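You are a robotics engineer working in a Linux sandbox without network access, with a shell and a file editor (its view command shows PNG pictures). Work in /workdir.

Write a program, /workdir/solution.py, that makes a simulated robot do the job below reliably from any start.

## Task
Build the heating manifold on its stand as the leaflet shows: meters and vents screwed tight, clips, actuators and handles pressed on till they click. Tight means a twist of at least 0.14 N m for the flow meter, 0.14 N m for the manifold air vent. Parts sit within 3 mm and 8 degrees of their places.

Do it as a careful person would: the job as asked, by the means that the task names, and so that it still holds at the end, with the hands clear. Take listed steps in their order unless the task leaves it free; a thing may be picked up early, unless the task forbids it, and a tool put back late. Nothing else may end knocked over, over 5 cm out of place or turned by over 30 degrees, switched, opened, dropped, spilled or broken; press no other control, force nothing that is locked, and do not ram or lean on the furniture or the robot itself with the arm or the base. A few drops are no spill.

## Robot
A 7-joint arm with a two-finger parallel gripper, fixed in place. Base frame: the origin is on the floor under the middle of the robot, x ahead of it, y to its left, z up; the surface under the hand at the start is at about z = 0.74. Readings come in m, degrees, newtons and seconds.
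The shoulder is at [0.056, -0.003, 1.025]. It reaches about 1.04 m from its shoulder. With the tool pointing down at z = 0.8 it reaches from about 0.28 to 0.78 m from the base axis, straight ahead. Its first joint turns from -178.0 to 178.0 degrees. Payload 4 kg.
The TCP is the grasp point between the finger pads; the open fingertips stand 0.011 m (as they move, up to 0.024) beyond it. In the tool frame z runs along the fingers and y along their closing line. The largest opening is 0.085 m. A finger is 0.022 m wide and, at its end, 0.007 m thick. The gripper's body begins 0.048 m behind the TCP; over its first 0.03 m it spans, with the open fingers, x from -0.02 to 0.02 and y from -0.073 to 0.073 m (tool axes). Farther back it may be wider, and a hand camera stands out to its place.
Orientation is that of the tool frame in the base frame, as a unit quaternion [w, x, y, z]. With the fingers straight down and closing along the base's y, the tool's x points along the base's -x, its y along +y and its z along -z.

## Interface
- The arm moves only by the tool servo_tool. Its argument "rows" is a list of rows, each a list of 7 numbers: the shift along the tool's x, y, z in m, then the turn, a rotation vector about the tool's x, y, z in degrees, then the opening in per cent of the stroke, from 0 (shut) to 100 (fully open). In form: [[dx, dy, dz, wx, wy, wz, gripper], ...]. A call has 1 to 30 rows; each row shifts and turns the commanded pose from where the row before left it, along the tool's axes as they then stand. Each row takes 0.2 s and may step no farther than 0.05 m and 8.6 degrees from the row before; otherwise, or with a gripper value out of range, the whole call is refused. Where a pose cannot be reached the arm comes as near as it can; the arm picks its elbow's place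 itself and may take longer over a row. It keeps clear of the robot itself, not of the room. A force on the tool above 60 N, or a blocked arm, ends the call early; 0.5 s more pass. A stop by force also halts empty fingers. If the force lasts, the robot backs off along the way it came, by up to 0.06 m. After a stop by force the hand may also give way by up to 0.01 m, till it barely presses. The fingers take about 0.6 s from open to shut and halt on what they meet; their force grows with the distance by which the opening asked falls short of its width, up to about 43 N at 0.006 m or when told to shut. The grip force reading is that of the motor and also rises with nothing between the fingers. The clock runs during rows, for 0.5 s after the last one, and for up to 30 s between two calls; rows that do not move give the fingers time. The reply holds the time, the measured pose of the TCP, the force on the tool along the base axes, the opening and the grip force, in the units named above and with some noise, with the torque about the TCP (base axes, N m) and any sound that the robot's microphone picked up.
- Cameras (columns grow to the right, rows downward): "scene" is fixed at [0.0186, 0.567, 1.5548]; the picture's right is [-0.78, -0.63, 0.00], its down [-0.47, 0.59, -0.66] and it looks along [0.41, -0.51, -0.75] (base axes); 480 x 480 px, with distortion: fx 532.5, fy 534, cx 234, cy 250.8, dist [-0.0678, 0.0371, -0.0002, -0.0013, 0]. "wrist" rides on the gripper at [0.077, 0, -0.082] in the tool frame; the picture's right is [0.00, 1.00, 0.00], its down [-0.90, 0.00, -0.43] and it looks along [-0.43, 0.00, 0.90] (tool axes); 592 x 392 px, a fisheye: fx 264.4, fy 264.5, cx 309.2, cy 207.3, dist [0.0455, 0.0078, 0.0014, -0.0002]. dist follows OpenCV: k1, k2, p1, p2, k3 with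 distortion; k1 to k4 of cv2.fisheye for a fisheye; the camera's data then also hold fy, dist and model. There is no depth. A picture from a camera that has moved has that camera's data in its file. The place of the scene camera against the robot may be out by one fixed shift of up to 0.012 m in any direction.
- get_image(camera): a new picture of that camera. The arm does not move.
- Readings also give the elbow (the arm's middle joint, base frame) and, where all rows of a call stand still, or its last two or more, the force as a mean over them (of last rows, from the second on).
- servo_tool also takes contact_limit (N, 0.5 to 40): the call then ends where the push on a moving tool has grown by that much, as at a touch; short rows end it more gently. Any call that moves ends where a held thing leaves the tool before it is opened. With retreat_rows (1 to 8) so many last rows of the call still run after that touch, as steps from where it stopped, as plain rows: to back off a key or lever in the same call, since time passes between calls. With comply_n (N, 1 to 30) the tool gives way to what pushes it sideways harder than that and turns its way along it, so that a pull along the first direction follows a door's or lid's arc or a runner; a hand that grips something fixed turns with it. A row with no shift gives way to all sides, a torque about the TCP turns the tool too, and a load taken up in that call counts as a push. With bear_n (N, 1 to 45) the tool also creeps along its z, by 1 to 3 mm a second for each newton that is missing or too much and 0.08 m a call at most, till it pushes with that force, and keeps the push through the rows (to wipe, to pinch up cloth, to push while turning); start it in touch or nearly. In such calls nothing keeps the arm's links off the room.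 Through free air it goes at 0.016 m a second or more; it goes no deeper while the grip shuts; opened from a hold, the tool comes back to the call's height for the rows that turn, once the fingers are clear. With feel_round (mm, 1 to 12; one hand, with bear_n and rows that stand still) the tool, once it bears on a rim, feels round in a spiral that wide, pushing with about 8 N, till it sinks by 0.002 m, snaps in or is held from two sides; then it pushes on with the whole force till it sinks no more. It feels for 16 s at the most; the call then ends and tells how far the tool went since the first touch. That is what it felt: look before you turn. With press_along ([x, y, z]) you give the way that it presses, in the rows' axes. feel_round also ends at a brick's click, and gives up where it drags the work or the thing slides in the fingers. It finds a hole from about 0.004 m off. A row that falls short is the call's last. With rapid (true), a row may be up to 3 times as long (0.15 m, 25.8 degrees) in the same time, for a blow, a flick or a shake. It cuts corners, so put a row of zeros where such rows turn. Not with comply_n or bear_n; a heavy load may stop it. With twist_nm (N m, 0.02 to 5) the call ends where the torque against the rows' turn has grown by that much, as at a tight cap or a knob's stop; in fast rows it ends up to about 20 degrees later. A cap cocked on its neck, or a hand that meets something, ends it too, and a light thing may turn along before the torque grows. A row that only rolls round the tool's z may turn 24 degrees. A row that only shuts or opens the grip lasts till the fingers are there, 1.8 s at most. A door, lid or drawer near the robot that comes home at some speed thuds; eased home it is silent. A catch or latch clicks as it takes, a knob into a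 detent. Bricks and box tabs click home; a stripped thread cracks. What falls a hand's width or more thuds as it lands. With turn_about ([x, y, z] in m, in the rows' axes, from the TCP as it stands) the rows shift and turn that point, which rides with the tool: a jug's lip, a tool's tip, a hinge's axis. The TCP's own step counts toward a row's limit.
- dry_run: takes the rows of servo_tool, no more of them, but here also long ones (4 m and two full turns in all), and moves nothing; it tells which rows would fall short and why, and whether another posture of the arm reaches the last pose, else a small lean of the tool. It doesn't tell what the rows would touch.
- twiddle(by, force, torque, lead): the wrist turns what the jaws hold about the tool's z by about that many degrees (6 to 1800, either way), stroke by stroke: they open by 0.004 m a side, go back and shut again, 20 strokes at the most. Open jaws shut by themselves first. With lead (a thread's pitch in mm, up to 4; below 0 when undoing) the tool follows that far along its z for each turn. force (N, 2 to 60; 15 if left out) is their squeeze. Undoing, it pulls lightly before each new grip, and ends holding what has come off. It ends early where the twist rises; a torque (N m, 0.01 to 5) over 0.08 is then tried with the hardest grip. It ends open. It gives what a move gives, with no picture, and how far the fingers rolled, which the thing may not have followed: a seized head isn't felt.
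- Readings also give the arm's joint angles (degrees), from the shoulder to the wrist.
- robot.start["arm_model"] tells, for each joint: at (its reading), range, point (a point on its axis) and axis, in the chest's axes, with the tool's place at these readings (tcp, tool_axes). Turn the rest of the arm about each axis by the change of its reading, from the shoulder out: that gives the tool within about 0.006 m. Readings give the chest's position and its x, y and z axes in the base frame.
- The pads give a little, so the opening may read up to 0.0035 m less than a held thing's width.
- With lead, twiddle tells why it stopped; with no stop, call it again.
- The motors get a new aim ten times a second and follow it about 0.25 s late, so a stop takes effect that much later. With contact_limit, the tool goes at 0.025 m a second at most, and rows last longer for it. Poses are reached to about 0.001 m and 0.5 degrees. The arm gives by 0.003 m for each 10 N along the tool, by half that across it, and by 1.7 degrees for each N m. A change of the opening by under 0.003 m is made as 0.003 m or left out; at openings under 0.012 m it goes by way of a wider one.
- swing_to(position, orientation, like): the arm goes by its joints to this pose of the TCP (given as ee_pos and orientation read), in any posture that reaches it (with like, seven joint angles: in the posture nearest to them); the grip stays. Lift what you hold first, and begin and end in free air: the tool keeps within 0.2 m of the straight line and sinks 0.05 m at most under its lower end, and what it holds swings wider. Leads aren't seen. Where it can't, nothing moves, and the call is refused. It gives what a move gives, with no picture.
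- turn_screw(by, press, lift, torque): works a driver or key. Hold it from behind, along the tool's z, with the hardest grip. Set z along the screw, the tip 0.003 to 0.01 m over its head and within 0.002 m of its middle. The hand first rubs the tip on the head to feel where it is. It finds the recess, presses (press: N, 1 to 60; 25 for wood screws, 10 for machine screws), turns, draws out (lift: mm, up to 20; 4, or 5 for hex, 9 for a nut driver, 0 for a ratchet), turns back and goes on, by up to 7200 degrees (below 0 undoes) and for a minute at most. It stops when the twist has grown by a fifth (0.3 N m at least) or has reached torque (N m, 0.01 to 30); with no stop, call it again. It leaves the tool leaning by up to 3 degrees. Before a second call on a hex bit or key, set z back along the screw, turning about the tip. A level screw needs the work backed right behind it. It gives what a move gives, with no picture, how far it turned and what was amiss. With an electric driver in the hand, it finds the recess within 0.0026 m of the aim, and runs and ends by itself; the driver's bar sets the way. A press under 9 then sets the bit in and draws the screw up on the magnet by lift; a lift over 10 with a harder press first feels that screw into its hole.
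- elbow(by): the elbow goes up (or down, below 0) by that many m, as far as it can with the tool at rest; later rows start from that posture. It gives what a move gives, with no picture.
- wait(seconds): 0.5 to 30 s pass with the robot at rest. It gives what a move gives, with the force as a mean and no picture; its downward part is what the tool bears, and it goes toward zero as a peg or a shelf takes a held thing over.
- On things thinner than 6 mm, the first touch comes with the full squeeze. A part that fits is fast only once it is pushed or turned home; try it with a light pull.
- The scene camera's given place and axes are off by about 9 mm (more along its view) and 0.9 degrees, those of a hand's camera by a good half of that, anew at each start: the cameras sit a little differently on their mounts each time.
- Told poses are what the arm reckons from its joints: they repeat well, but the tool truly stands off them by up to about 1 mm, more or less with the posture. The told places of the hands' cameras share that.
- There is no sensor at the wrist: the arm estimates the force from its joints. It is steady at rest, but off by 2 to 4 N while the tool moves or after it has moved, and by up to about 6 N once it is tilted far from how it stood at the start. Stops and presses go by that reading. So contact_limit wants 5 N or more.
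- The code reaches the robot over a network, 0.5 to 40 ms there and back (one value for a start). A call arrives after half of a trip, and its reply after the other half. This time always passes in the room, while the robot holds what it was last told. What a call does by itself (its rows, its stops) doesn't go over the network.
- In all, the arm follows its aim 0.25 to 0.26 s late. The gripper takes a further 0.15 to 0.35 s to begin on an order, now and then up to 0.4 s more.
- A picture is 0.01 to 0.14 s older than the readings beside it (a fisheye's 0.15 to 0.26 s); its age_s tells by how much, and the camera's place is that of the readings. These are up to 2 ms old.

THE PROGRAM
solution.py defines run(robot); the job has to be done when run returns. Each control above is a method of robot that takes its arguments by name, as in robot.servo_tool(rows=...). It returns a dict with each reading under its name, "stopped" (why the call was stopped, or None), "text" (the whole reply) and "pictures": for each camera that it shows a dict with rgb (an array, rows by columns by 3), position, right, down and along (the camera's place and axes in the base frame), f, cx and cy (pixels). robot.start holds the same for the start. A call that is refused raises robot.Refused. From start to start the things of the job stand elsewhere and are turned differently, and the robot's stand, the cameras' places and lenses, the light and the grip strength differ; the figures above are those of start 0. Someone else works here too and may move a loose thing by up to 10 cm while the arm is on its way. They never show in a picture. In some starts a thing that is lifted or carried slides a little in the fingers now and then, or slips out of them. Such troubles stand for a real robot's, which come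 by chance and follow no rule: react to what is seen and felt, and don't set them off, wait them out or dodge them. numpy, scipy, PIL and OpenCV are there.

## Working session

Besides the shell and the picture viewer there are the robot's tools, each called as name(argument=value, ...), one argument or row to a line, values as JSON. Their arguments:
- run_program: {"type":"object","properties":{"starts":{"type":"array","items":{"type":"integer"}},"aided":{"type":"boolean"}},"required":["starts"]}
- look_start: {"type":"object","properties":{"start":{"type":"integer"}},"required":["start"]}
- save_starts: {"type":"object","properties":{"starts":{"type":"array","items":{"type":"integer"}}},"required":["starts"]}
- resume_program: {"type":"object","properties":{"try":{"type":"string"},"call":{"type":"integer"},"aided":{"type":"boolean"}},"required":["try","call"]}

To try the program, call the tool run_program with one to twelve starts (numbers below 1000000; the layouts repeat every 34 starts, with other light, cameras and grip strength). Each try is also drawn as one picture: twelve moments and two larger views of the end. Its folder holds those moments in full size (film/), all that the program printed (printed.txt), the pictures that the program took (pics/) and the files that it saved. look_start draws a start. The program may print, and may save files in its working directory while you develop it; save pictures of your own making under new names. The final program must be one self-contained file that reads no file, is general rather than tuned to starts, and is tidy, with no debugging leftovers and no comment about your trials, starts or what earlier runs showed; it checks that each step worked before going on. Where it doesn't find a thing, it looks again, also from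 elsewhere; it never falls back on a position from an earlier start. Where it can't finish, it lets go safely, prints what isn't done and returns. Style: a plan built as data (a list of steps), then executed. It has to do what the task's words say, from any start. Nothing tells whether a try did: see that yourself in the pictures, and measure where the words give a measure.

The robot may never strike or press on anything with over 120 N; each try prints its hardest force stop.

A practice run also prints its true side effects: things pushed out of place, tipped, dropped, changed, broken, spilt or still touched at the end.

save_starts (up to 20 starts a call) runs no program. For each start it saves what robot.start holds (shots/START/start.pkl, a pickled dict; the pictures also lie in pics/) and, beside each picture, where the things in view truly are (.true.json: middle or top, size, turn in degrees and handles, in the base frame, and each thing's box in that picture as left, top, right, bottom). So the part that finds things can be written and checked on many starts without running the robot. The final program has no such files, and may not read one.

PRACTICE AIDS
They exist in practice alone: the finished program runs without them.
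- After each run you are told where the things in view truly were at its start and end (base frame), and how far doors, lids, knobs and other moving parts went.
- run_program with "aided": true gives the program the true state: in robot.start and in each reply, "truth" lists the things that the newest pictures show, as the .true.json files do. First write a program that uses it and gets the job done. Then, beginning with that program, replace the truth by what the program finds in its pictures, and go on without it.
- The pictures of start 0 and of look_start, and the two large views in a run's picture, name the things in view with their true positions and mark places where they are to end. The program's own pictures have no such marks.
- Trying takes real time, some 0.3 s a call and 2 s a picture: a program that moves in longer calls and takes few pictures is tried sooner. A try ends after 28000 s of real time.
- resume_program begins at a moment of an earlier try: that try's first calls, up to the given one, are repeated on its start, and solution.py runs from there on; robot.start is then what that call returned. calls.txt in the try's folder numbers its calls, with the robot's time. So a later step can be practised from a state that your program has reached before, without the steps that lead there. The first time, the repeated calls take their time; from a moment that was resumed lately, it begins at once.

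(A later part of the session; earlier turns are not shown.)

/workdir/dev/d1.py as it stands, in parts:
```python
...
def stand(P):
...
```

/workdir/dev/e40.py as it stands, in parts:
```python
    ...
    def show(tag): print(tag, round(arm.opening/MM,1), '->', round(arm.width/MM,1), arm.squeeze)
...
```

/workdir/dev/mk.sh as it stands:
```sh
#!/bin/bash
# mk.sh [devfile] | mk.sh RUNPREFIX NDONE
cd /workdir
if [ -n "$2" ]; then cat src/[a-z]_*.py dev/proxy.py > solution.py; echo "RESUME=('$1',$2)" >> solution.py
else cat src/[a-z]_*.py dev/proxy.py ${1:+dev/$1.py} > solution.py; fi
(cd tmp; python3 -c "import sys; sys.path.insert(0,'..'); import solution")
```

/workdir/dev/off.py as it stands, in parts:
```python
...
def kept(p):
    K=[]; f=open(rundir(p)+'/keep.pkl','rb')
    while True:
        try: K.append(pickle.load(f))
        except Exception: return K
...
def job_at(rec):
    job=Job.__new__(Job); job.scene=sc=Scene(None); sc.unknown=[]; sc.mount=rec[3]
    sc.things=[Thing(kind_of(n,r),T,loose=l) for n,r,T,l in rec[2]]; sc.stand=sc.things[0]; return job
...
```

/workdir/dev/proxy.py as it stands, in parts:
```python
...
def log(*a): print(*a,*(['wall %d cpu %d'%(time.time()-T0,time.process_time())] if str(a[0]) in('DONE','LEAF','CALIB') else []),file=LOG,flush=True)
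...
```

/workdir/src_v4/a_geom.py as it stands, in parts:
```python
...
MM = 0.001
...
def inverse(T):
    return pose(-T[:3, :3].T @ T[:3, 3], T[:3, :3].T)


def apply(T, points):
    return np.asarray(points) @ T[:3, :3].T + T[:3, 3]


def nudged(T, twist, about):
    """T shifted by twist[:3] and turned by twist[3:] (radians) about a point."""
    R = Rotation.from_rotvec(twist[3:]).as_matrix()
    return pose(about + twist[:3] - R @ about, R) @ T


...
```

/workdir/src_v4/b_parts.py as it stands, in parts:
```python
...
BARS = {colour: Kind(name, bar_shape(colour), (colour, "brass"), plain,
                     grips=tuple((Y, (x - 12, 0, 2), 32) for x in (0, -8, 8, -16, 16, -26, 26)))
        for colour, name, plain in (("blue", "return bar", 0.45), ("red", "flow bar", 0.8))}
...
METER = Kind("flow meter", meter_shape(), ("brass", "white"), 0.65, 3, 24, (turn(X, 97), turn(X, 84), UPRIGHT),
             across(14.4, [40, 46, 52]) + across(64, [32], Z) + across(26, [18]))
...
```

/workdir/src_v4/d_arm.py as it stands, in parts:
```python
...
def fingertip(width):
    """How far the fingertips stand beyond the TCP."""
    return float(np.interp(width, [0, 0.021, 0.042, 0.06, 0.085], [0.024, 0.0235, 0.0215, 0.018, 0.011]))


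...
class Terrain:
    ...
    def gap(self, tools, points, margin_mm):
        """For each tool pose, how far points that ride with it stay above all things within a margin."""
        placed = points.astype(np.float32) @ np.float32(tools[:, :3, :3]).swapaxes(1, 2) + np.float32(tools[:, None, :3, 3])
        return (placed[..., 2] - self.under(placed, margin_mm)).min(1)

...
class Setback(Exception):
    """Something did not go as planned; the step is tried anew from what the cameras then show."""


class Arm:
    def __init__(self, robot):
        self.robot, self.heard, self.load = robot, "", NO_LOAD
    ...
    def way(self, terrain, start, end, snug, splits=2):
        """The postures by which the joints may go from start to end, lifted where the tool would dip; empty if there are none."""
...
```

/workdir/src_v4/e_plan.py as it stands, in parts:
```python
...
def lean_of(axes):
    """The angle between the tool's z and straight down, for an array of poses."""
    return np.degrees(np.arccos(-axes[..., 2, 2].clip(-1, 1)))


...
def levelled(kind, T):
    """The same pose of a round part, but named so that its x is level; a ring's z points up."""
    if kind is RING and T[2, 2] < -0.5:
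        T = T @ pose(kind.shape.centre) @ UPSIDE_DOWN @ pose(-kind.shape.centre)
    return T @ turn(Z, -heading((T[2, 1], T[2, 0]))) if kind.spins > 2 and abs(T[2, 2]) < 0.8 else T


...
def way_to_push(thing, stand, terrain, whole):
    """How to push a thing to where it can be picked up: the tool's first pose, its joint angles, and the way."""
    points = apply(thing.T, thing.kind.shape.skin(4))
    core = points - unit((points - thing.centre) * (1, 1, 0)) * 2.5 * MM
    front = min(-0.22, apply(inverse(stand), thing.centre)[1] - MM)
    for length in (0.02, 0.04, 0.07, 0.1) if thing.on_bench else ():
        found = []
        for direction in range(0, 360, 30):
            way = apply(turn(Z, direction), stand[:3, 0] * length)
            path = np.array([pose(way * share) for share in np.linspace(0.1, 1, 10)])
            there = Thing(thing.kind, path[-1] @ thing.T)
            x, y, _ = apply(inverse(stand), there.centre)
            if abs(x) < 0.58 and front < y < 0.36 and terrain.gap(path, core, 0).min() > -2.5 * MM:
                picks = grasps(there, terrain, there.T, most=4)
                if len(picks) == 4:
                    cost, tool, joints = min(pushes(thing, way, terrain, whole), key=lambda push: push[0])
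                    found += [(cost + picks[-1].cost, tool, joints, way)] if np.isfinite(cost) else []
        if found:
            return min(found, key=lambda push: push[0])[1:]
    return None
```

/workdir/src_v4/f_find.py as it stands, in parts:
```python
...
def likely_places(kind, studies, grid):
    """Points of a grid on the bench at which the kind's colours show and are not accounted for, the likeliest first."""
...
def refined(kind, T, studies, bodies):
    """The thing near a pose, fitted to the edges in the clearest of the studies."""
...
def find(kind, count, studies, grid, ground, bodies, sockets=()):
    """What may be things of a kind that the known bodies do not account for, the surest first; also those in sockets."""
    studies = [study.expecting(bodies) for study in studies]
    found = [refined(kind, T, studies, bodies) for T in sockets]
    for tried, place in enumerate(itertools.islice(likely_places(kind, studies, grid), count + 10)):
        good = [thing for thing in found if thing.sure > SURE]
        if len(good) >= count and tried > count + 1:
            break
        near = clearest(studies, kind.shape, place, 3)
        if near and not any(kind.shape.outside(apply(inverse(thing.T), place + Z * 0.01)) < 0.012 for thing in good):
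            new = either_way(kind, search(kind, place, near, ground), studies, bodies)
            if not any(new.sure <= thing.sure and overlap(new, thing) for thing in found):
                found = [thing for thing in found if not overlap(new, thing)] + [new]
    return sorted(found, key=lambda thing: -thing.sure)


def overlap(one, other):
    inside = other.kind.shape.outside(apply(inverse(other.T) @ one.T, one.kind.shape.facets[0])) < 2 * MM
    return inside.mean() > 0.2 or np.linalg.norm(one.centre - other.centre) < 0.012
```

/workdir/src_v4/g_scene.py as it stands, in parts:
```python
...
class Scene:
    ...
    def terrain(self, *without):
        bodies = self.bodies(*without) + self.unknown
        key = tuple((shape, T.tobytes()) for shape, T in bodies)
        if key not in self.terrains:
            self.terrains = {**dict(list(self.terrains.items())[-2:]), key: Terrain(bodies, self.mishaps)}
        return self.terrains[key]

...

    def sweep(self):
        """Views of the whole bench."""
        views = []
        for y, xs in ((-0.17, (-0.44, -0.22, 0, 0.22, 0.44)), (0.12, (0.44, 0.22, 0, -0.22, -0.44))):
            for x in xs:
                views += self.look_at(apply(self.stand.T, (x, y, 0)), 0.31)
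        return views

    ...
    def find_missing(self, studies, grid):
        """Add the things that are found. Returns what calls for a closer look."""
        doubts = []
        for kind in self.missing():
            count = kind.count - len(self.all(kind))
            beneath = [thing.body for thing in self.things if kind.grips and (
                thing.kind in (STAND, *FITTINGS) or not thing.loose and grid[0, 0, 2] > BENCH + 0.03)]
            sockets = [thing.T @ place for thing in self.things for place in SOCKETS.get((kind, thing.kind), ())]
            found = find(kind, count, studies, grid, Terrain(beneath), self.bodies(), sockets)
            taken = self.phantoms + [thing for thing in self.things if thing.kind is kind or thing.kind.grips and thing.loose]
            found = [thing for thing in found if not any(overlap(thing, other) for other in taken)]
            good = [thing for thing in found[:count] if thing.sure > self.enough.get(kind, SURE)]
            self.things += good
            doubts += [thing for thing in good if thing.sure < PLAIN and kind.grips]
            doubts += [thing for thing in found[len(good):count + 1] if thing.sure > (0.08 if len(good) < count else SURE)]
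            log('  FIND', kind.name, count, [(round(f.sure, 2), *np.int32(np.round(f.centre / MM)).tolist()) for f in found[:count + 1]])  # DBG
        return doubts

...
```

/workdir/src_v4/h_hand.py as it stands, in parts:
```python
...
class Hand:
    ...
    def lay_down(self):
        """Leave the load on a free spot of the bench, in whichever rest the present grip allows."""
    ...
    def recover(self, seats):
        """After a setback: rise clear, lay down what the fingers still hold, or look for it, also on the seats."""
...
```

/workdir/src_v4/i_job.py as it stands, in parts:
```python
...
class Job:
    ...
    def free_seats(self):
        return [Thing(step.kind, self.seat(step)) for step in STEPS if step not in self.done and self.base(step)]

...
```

```bash
cd /workdir && cat src/i_job.py; cat dev/proxy.py
```

```text
# ---------------------------------------------------------------- the job

@dataclass(eq=False)
class Step:
    """One part to mount: on what and where, from how high it is lowered and how high it may then stand (mm), how it is fixed."""
    kind: Kind
    on: Kind
    place: np.ndarray
    lead_in: float
    proud: float
    fix: object = None


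PLAN = [
    [Step(BARS[c], STAND, at(0, BAR_Y[c], BAR_Z[c]), 45, 4) for c in BARS],
    [Step(CLIP, bar, at(x, 0, -11) @ turn(Z, 90), 38, 5, Hand.press) for bar in BARS.values() for x in (-SADDLE_X, SADDLE_X)],
    [Step(HANDLES[c], BARS[c], at(STEM_X, 0, 23), 18, 6, Hand.press) for c in BARS],
    [Step(METER, BARS["red"], at(x, 0, 16), 22, 8, Hand.screw) for x in PORTS_X],
    [Step(RING, BARS["red"], at(x, 0, 40), 48, 4) for x in PORTS_X],
    [Step(VENT, bar, at(VENT_X, 0, 16), 22, 8, Hand.screw) for bar in BARS.values()],
    [Step(ACTUATOR, BARS["blue"], at(x, 0, 19), 18, 5, Hand.press) for x in PORTS_X],
]
STEPS = [step for stage in PLAN for step in stage]
TRIES = 6


class Job:
    def __init__(self, robot):
        self.arm = Arm(robot)
        self.scene = Scene(self.arm)
        self.hand = Hand(self.arm, self.scene)
        self.done = {}

    def base(self, step):
        return next((thing for thing in self.scene.all(step.on) if not thing.loose), None)

    def seat(self, step):
        base = self.base(step)
        return (base.T if base else self.seat(next(other for other in STEPS if other.kind is step.on))) @ step.place

    def free_seats(self):
        return [Thing(step.kind, self.seat(step)) for step in STEPS if step not in self.done and self.base(step)]

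    def loose(self, *kinds):
        return [thing for thing in self.scene.things if thing.loose and thing.kind in kinds]

    def terrain_when_built(self, *without):
        return Terrain(self.scene.bodies(*without) + [(step.kind.shape, self.seat(step)) for step in STEPS], self.scene.mishaps)

    def put_aside(self, thing):
        """Take a part to a free spot. Returns whether that could be done."""
        scene = self.scene
        for looked in (False, True):
            thing.T, terrain = levelled(thing.kind, thing.T), scene.terrain(thing)
            move = thing in scene.things and move_aside(thing, scene.stand.T, self.terrain_when_built(thing), terrain=terrain)
            if not move or np.abs(move.T - thing.T)[:3, 3].max() < 0.03:
                return False
            if not looked:
                scene.examine(thing.centre, thing)
        log('ASIDE', thing.kind.name, np.round(thing.centre / MM), np.round(move.T[:3, 3] / MM))  # DBG
        self.hand.shift_thing(thing, move)
        return True

    def shut_in(self, thing):
        """Whether a part lies where the manifold would make it hard to pick up."""
        if thing not in self.scene.things or np.linalg.norm(thing.centre - self.scene.stand.centre) > 0.25:
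            return False
        thing.T = levelled(thing.kind, thing.T)
        now, later = (min([grasp.cost for grasp in grasps(thing, terrain, thing.T, most=2)], default=np.inf)
                      for terrain in (self.scene.terrain(thing), self.terrain_when_built(thing, *self.loose(*BARS.values()))))
        log('  room', thing.kind.name, np.round((inverse(self.scene.stand.T) @ thing.T)[:3, 3] / MM), round(now, 1), round(later, 1))  # DBG
        return later > min(now + 2.5, 8)

    def clear_room(self):
        """Move the parts that the manifold would shut in."""
        for _ in range(4):
            moved = [self.attempt(self.move_away, thing) for thing in self.loose(*SMALL_PARTS) if self.shut_in(thing)]
            if all(result is False for result in moved):
                return

    def move_away(self, thing):
        return self.put_aside(thing) or self.push_aside(thing)

    def next_move(self, step, thing):
        """The next move of a part toward its seat, and whether it ends there."""
        thing.T, seat, terrain = levelled(thing.kind, thing.T), self.seat(step), self.scene.terrain(thing)
        move = move_to_seat(thing, seat, terrain)
        if move or step.on is STAND:
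            return move, True
        return move_toward_seat(thing, seat, self.scene.stand.T, terrain), False

    def push_aside(self, thing):
        """Push a part to where it lies more handily. Returns whether that could be done."""
        scene, thing.tries = self.scene, 0
        for looked in (False, True):
            push = thing in self.loose(*SMALL_PARTS) and way_to_push(thing, scene.stand.T, scene.terrain(thing), scene.terrain())
            if not push:
                return False
            if not looked:
                scene.examine(thing.centre, thing)
        log('PUSH', thing.kind.name, np.round(thing.centre / MM), np.round(push[2] / MM), int(lean_of(push[0])))  # DBG
        self.hand.push(thing, *push)
        scene.examine(thing.centre, thing)
        return True

    def make_room(self, thing):
        """Move a thing that can't be taken as it lies, or one next to it. Returns whether that could be done."""
        near = [other for other in self.loose(*SMALL_PARTS) if np.linalg.norm(other.centre - thing.centre) < 0.1]
        near.sort(key=lambda other: np.linalg.norm(other.centre - thing.centre))
        return any(map(self.put_aside, near)) or any(map(self.push_aside, near))

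    def choose(self, step):
        """A part for the step that can be picked up, after a close look at it."""
        scene, seat = self.scene, self.seat(step)
        for _ in range(6):
            if not self.loose(step.kind):
                scene.search_for(step.kind, np.r_[seat[:2, 3], BENCH], self.free_seats())
            parts = sorted(self.loose(step.kind), key=lambda thing: np.linalg.norm(thing.centre - seat[:3, 3]))
            if not parts:
                scene.enough[step.kind] = 0.65 * scene.enough.get(step.kind, SURE)
                raise Setback(f"no {step.kind.name} is found")
            thing = next((thing for thing in parts if self.next_move(step, thing)[0]), parts[0])
            scene.examine(thing.centre, thing, thing.kind.shape.radius)
            if thing not in scene.things or thing.tries >= 2 and self.push_aside(thing):
                continue
            if self.next_move(step, thing)[0]:
                thing.tries += 1
                return thing
            if not self.make_room(thing):
                break
        raise Setback(f"no {step.kind.name} can be picked up")

    def set_on(self, step, thing):
        """Fetch a part and leave it on its seat."""
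        scene, hand = self.scene, self.hand
        others = Terrain([other.body for other in scene.things if other.loose and other is not thing])
        if others.gap(self.seat(step)[None], step.kind.shape.skin(6), 2)[0] < MM:
            raise Setback(f"the place of the {step.kind.name} is not free")
        for _ in range(4):
            move, last = self.next_move(step, thing)
            if move is None:
                break
            log('MOVE', thing.kind.name, last, 'cost %.1f' % move.cost, 'lean', int(lean_of(thing.T @ move.grasp.G)), int(lean_of(move.T @ move.grasp.G)), 'w', move.grasp.width, np.round(thing.centre / MM), np.round(move.T[:3, 3] / MM))  # DBG
            if last:
                hand.pick(thing, move.grasp)
                return self.fit_on(step, move)
            hand.shift_thing(thing, move)
        raise Setback(f"the {step.kind.name} can't be brought to its place")

    def fit_on(self, step, move):
        """Lower the part in the hand onto its seat, aiming anew if it does not go on."""
        hand, spin, height = self.hand, inverse(self.seat(step)) @ move.T, step.lead_in * MM
        for again in range(3):
            view = hand.carry(self.seat(step) @ spin, move.joints, height)
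            seat, self.arm.heard = self.scene.refitted(self.base(step), view, hand.load) @ step.place @ spin, ""
            over = hand.lower_to(seat, height, 0.008)
            if over > step.proud * MM and again and step.on is not STAND:
                over -= hand.feel_in()
                log('  felt', round(over / MM, 1))  # DBG
            if -6 * MM < over < step.proud * MM:
                return hand.let_go(shift(z=max(over, 0)) @ seat)
            self.arm.rise(height - over + 0.01, 0.01)
        raise Setback(f"the {step.kind.name} does not go on")

    def mount(self, step):
        """Set a part on and fix it. Till it is fixed it counts as loose, so that a new try takes it off again."""
        if self.base(step) is None:
            raise Setback(f"the {step.on.name} is not in place")
        thing = self.choose(step)
        try:
            self.set_on(step, thing)
        except Stuck:
            if np.linalg.norm(thing.centre - apply(self.seat(step), step.kind.shape.centre)) > step.proud * MM:
                raise
            self.arm.heard = "snap"         # it has taken hold on its seat already
        if step.fix:
            step.fix(self.hand, thing)
        thing.T, thing.loose = shift(z=(self.seat(step) - thing.T)[2, 3]) @ thing.T, False
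        self.done[step] = thing
        self.scene.view()  # DBG
        log('DONE', step.kind.name, STEPS.index(step), 'resume', self.arm.robot.n - 1)  # DBG
        keep('scene', [(x.kind.name, x.kind.shape.radius, x.T, x.loose) for x in self.scene.things], self.scene.mount, {STEPS.index(s): self.scene.things.index(self.done[s]) for s in self.done}, self.arm.robot.n - 1)  # DBG

    def attempt(self, action, *arguments):
        """What an action returns, or None after a setback."""
        try:
            return action(*arguments)
        except (Setback, ValueError, IndexError) as setback:
            print("Setback:", setback)
            log('SETBACK', setback, '' if isinstance(setback, Setback) else 'BUG ' + __import__('traceback').format_exc())  # DBG
            with contextlib.suppress(Setback):
                self.hand.recover(self.free_seats())

    def build(self):
        if not resumed(self):  # DBG
            self.scene.survey()
            self.clear_room()
        for stage in PLAN:
            for step, _ in itertools.product(stage * 2, range(TRIES)):
                if step not in self.done:
                    self.attempt(self.mount, step)
            if any(step not in self.done for step in stage):
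                return
            if stage is PLAN[0] and not RESUME[1] > 1:
                self.scene.measure_manifold()
                if self.scene.missing():
                    self.scene.search_bench()
                self.clear_room()


def run(robot):
    robot = Proxy(robot)  # DBG
    job = Job(robot)
    try:
        job.build()
        job.hand.stand_clear()
    except Setback as setback:
        print("Given up:", setback)
    left = [step.kind.name for step in STEPS if step not in job.done]
    print("Not done: " + ", ".join(left) if left else "The manifold is built.")

import pickle
STD=('time_s','ee_pos','orientation','contact_force','moment','gripper_width','gripper_force','joint angles','elbow','chest position','chest axes','mean force',"joints allow a turn about the tool's z of",'stops so far','truth')
LOG=open('log.txt','w')
import time
T0=time.time()
def log(*a): print(*a,*(['wall %d cpu %d'%(time.time()-T0,time.process_time())] if str(a[0]) in('DONE','LEAF','CALIB') else []),file=LOG,flush=True)
KEEP=open('keep.pkl','wb'); NPIC=[0]
def keep(*a): pickle.dump((NPIC[0]-1,)+a,KEEP); KEEP.flush()
class Proxy:
    def __init__(s,robot): s.r=robot; s.start=robot.start; s.Refused=robot.Refused; s.n=0; s.last=robot.start; s.D=[]; s.f=open('pics.pkl','wb')
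    def __getattr__(s,name):
        def call(**kw):
            import sys
            f=sys._getframe(1); names=[]
            while f and len(names)<5:
                if f.f_code.co_name not in ('rows','call','<lambda>','<genexpr>'): names.append(f.f_code.co_name)
                f=f.f_back
            who='<'.join(n for n in names[:3])
            try: r=getattr(s.r,name)(**kw)
            except s.Refused as e: log('REFUSED',name,who,e,s.last['joint angles'],s.last['ee_pos'],{k:np.round(v,3).tolist() for k,v in kw.items() if k!='rows'}); raise
            s.n+=1
            if name=='get_image':
                pickle.dump(dict(tag=who,pic=r['pictures'][kw['camera']],p=np.array(s.last['ee_pos']),w=s.last['gripper_width'],n=s.n,truth=r.get('truth')),s.f); s.f.flush(); s.D.append(0); NPIC[0]+=1
                log(s.n,'PIC',len(s.D)-1,who); return r
            s.last=r
            ex=[l for l in r['text'].split('\n') if l.split(':')[0] not in STD]
            if name!='wait' or ex: log(s.n,name[:5],who,r['time_s'],np.round(np.array(r['ee_pos'])*1000,1),'F',r['contact_force'],*(['q',np.int32(np.round(r['joint angles'])).tolist()] if name=='swing_to' else []),'w',r['gripper_width'],r['gripper_force'],*['%s=%s'%x for x in kw.items() if x[0] in('bear_n','feel_round','by')],*[e.replace('the force on the tool changed by as much as was asked','TOUCH').split('; the commanded pose now')[0][:330] for e in ex])
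            return r
        return call

RESUME=('',-1)
def resumed(job):
    if not RESUME[0]: return False
    import glob
    f=open(sorted(glob.glob('/workdir/runs/'+RESUME[0]+'*'))[0]+'/keep.pkl','rb')
    while True:
        rec=pickle.load(f)
        if rec[1]=='scene' and len(rec[4])==RESUME[1]: break
    kinds=[STAND,LEAFLET_ROOM,*BARS.values(),*FITTINGS,*SMALL_PARTS]; sc=job.scene; sc.unknown=[]; sc.mount=rec[3]
    sc.things=[Thing(min([k for k in kinds if k.name==n],key=lambda k:abs(k.shape.radius-r)),T,loose=l) for n,r,T,l in rec[2]]; sc.stand=sc.things[0]
    job.done={STEPS[i]:sc.things[j] for i,j in rec[4].items()}; job.arm.robot.n=rec[5]
    return True
```

```bash
cd /workdir && cat dev/t17.py dev/real.py dev/off.py dev/ed.py dev/lq.sh; ls runs | tail -30; df -h /workdir | tail -1
```

```text
from dev.real import *
rec=[k for k in kept('038_start8') if k[1]=='scene'][0]
job=job_at(rec); sc=job.scene; S=sc.stand.T
sc.things=[t for t in sc.things if t.kind not in BARS.values()]
print(np.round((inverse(S)@sc.things[1].T)[:3,3]/MM))
for t in sc.things:
    c=apply(inverse(S),t.centre)/MM
    if t.kind is METER and abs(c[0])<150 and c[1]>0:
        t.T=levelled(t.kind,t.T); te=sc.terrain(t); print(np.round(c,1),np.round((inverse(S)@t.T)[:3,2],2),np.round(apply(inverse(S)@t.T,[(0,0,0),(0,0,.018),(0,0,.064)])/MM).tolist())
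        G,width,cost,att=grasp_table(t.kind); tools=t.T@G; ok=(lean_of(tools)<MOST_LEAN)&(np.abs(tools[:,2,1])<0.55)
        for w in set(width):
            k=np.nonzero(ok&(width==w))[0]
            f,b=hand_points(round(w/MM),round(w/MM+7.2))
            gf=te.gap(tools[k],f,2); gb=te.gap(tools[k],b,2); r=np.isfinite(plumb_postures(tools[k],0.06)[1])
            print('  w',w,len(k),'fingers',(gf>1.2*MM).sum(),'body',(gb>3*MM).sum(),'reach',r.sum(),'f&b',((gf>1.2*MM)&(gb>3*MM)).sum(),'f&r',((gf>1.2*MM)&r).sum(),'all',((gf>1.2*MM)&(gb>3*MM)&r).sum())
            for i in np.nonzero((gf>1.2*MM)&(gb>3*MM))[0][:6]:
                Ts=inverse(S)@tools[k[i]]; print('     ',np.round(Ts[:3,0],2),np.round(Ts[:3,2],2),r[i])
        whole=sc.terrain()
        for d in range(0,360,30):
            way=apply(turn(Z,d),S[:3,0]*0.04); p=min(pushes(t,way,te,whole),key=lambda p:p[0]); way2=way/2; p2=min(pushes(t,way2,te,whole),key=lambda p:p[0])
            points = apply(t.T, t.kind.shape.skin(4)); core = points - unit((points - t.centre) * (1, 1, 0)) * 2.5 * MM
            there=Thing(t.kind,pose(way)@t.T)
            print(d,round(p[0],1),round(p2[0],1),np.round(te.gap(np.array([pose(way*s) for s in (0.1,0.3,0.5,1)]),core,0)/MM),len(grasps(there,te,there.T,most=4)))
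"""kinematic dry run on the real layouts: real.py n..."""
from dev.kin import *
def scene_rec(n):
    for p in ('037','036','035','034','032'):
        if glob.glob('/workdir/runs/%s_start%d'%(p,n)):
            K=[]; f=open('/workdir/runs/%s_start%d/keep.pkl'%(p,n),'rb')
            while True:
                k=pickle.load(f)
                if k[1]=='scene': return k
def real(n):
    rec=scene_rec(n); job=job_at(rec); job.scene.arm=job.arm=FakeArm(); job.hand=Hand(job.arm,job.scene)
    job.done={STEPS[i]:job.scene.things[j] for i,j in rec[4].items()}; return job
if __name__=='__main__':
    for n in map(int,sys.argv[1:]):
        job=real(n); STAT.clear(); NOTE.clear(); t=time.time(); miss=[k.name for k in job.scene.missing()]
        try: job.build()
        except Setback as e: NOTE.append('GAVE UP '+str(e))
        c=collections.Counter(n.split('[')[0] for n in NOTE)
        print(n,miss,'done',len(job.done),'moves',len(STAT['moves']),'deg',int(sum(STAT['deg'])),'%ds'%(time.time()-t),dict(c),flush=True)
import sys; sys.path.insert(0,'/workdir')
from dev.lib import *
from dev.sh import load
import dev.lib as L
def log(*a): print(*a)
L.log=log
def rundir(p): return sorted(glob.glob('/workdir/runs/'+p+'*'))[0]
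def offline(p,n=None):
    r=rundir(p); D=load(r)[:n]; m,F=pickle.load(open(r+'/found.pkl','rb'))
    sc=Scene(None); sc.mount=m; sc.stand=Thing(STAND,F[0][2],loose=False); sc.things=[sc.stand,Thing(LEAFLET_ROOM,sc.stand.T@at(10,180),loose=False)]
    return sc,[View(d['pic'],d['p'],d['w'],m) for d in D],F
def kept(p):
    K=[]; f=open(rundir(p)+'/keep.pkl','rb')
    while True:
        try: K.append(pickle.load(f))
        except Exception: return K
KINDS=[STAND,LEAFLET_ROOM,*BARS.values(),*FITTINGS,*SMALL_PARTS]
def kind_of(name,radius=None): return min([k for k in KINDS if k.name==name],key=lambda k:abs(k.shape.radius-(radius or 0)))
def job_at(rec):
    job=Job.__new__(Job); job.scene=sc=Scene(None); sc.unknown=[]; sc.mount=rec[3]
    sc.things=[Thing(kind_of(n,r),T,loose=l) for n,r,T,l in rec[2]]; sc.stand=sc.things[0]; return job
if __name__=='__main__':
    sc,V,F=offline(sys.argv[1],21); sc.find_stand=lambda:V; sc.sweep=lambda:[]; sc.look_at=lambda *a:[]
    ts=sc.take_stock; sc.take_stock=lambda s,g,r: ts(s,g,1)
    t=time.time(); sc.survey(); print(time.time()-t)
    t=time.time(); te=sc.terrain(); print('terrain',time.time()-t)
    for m in (2,4,8,14,24,44,60): t=time.time(); te.under(np.zeros((1,3)),m); print(m,round(time.time()-t,3),end=' ')
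def sub(path, old, new):
    path='/workdir/src/'+path.replace('.py','')+'.py' if '/' not in path else path
    s=open(path).read(); assert s.count(old)==1,(path,old,s.count(old)); open(path,'w').write(s.replace(old,new))
def between(path,a,b,new):
    path='/workdir/src/'+path.replace('.py','')+'.py' if '/' not in path else path
    s=open(path).read(); assert s.count(a)==1,(a,s.count(a)); i=s.index(a); j=s.index(b,i+1) if b else len(s); open(path,'w').write(s[:i]+new+s[j:])
#!/bin/bash
# short log: lq.sh [runprefix] [extra grep -v args]
R=$(ls -d /workdir/runs/${1}* | head -1); shift
grep -v -e " swing " -e " servo " -e " wait " -e "PIC" -e "recheck [^*]*$" -e "^  room " -e " twidd " "$@" $R/log.txt | cut -c1-170
034_start3
034_start8
035_start17
035_start18
035_start19
035_start20
035_start21
035_start22
035_start23
035_start24
035_start25
036_start26
036_start27
036_start28
036_start29
036_start30
036_start31
036_start32
036_start33
037_start23
037_start30
038_start15
038_start16
038_start21
038_start30
038_start32
038_start4
038_start6
038_start7
038_start8
/dev/vda        252G  9.8G   72G  13% /
```

```bash
cd /workdir && cat > tmp/ed1.py <<'EOF'
import sys; sys.path.insert(0,'/workdir')
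from dev.ed import *
sub('e_plan','''    """How to push a thing to where it can be picked up: the tool's first pose, its joint angles, and the way."""''',
'''    """How to push a thing to where it can be picked up: the tool's first pose, its joint angles, and the way.

    If there is no free way, it may glance off a low edge."""''')
sub('e_plan','for length in (0.02, 0.04, 0.07, 0.1) if thing.on_bench else ():','for edge, length in itertools.product((2.5 * MM, 12.5 * MM), (0.02, 0.04, 0.07, 0.1)) if thing.on_bench else ():')
sub('e_plan','terrain.gap(path, core, 0).min() > -2.5 * MM:','terrain.gap(path, core, 0).min() > -edge:')
sub('f_find','''    found = [refined(kind, T, studies, bodies) for T in sockets]
    for tried, place in enumerate(itertools.islice(likely_places(kind, studies, grid), count + 10)):''','''    found = [refined(kind, T, studies, bodies) for T in sockets]
    for tried, place in enumerate(itertools.islice(likely_places(kind, studies, grid), count + 10) if studies else ()):''')
sub('g_scene','''            found = [thing for thing in found if not any(overlap(thing, other) for other in taken)]
''','''            found = [thing for thing in found if self.over_bench(thing) and not any(overlap(thing, other) for other in taken)]
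''')
sub('g_scene','''    def sweep(self):''','''    def over_bench(self, thing):
        x, y, _ = apply(inverse(self.stand.T), thing.centre)
        return abs(x) < 0.66 and -0.29 < y < 0.4

    def sweep(self):''')
EOF
./py tmp/ed1.py && cat > dev/t18.py <<'EOF'
from dev.real import *
rec=[k for k in kept('038_start8') if k[1]=='scene'][0]
job=job_at(rec); sc=job.scene; S=sc.stand.T
sc.things=[t for t in sc.things if t.kind not in BARS.values()]
for t in sc.things:
    c=apply(inverse(S),t.centre)/MM
    if t.kind is METER and abs(c[0])<150 and c[1]>0:
        T0=t.T; rng=np.random.default_rng(0)
        for i in range(6):
            t.T=levelled(t.kind,nudged(T0,np.r_[rng.normal(0,1.5*MM,2),0,0,0,rng.normal(0,.03)]*(i>0),t.centre)); te=sc.terrain(t); t0=time.time()
            p=way_to_push(t,S,te,sc.terrain())
            print(np.round(c), p and (np.round(S[:3,:3].T@p[2]/MM), int(lean_of(p[0])), np.round(apply(inverse(S),apply(p[0],Z*fingertip(0)))/MM), np.round((inverse(S)@p[0])[:3,2],2)), round(time.time()-t0))
EOF
./py -m dev.t18
```

```text
[-74.  93.  14.] (array([ 35., -20.,  -0.]), 35, array([-120.,  129.,   10.]), array([-0.59,  0.  , -0.81])) 12
[-74.  93.  14.] (array([ 35., -20.,  -0.]), 35, array([-119.,  129.,   10.]), array([-0.59,  0.  , -0.81])) 10
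[-74.  93.  14.] (array([ 35., -20.,  -0.]), 35, array([-121.,  131.,   10.]), array([-0.59,  0.  , -0.81])) 11
[-74.  93.  14.] (array([ 35., -20.,  -0.]), 35, array([-126.,  131.,   10.]), array([-0.59,  0.  , -0.81])) 9
[-74.  93.  14.] (array([ 35., -20.,  -0.]), 35, array([-126.,  130.,   10.]), array([-0.59,  0.  , -0.81])) 6
[-74.  93.  14.] (array([ 35., -20.,  -0.]), 35, array([-126.,  132.,   10.]), array([-0.59,  0.  , -0.81])) 9
```

```bash
cd /workdir && cat > tmp/ed1.py <<'EOF'
import sys; sys.path.insert(0,'/workdir')
from dev.ed import *
sub('d_arm','''    """Something did not go as planned; the step is tried anew from what the cameras then show."""
''','''    """Something did not go as planned; the step is tried anew from what the cameras then show."""


TROUBLES = Setback, ValueError, IndexError, cv2.error       # also a sum that does not work out is a setback
''')
sub('h_hand','''                with contextlib.suppress(Setback):
                    self.lay_down()''','''                with contextlib.suppress(*TROUBLES):
                    self.lay_down()''')
sub('i_job','except (Setback, ValueError, IndexError) as setback:','except TROUBLES as setback:')
sub('i_job','''            with contextlib.suppress(Setback):
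                self.hand.recover(self.free_seats())''','''            with contextlib.suppress(*TROUBLES):
                self.hand.recover(self.free_seats())''')
sub('i_job','''    except Setback as setback:
        print("Given up:", setback)''','''    except TROUBLES as setback:
        print("Given up:", setback)
        log('GIVEN UP', __import__('traceback').format_exc())  # DBG''')
EOF
./py tmp/ed1.py && dev/mk.sh
```

```text
(no output)
```

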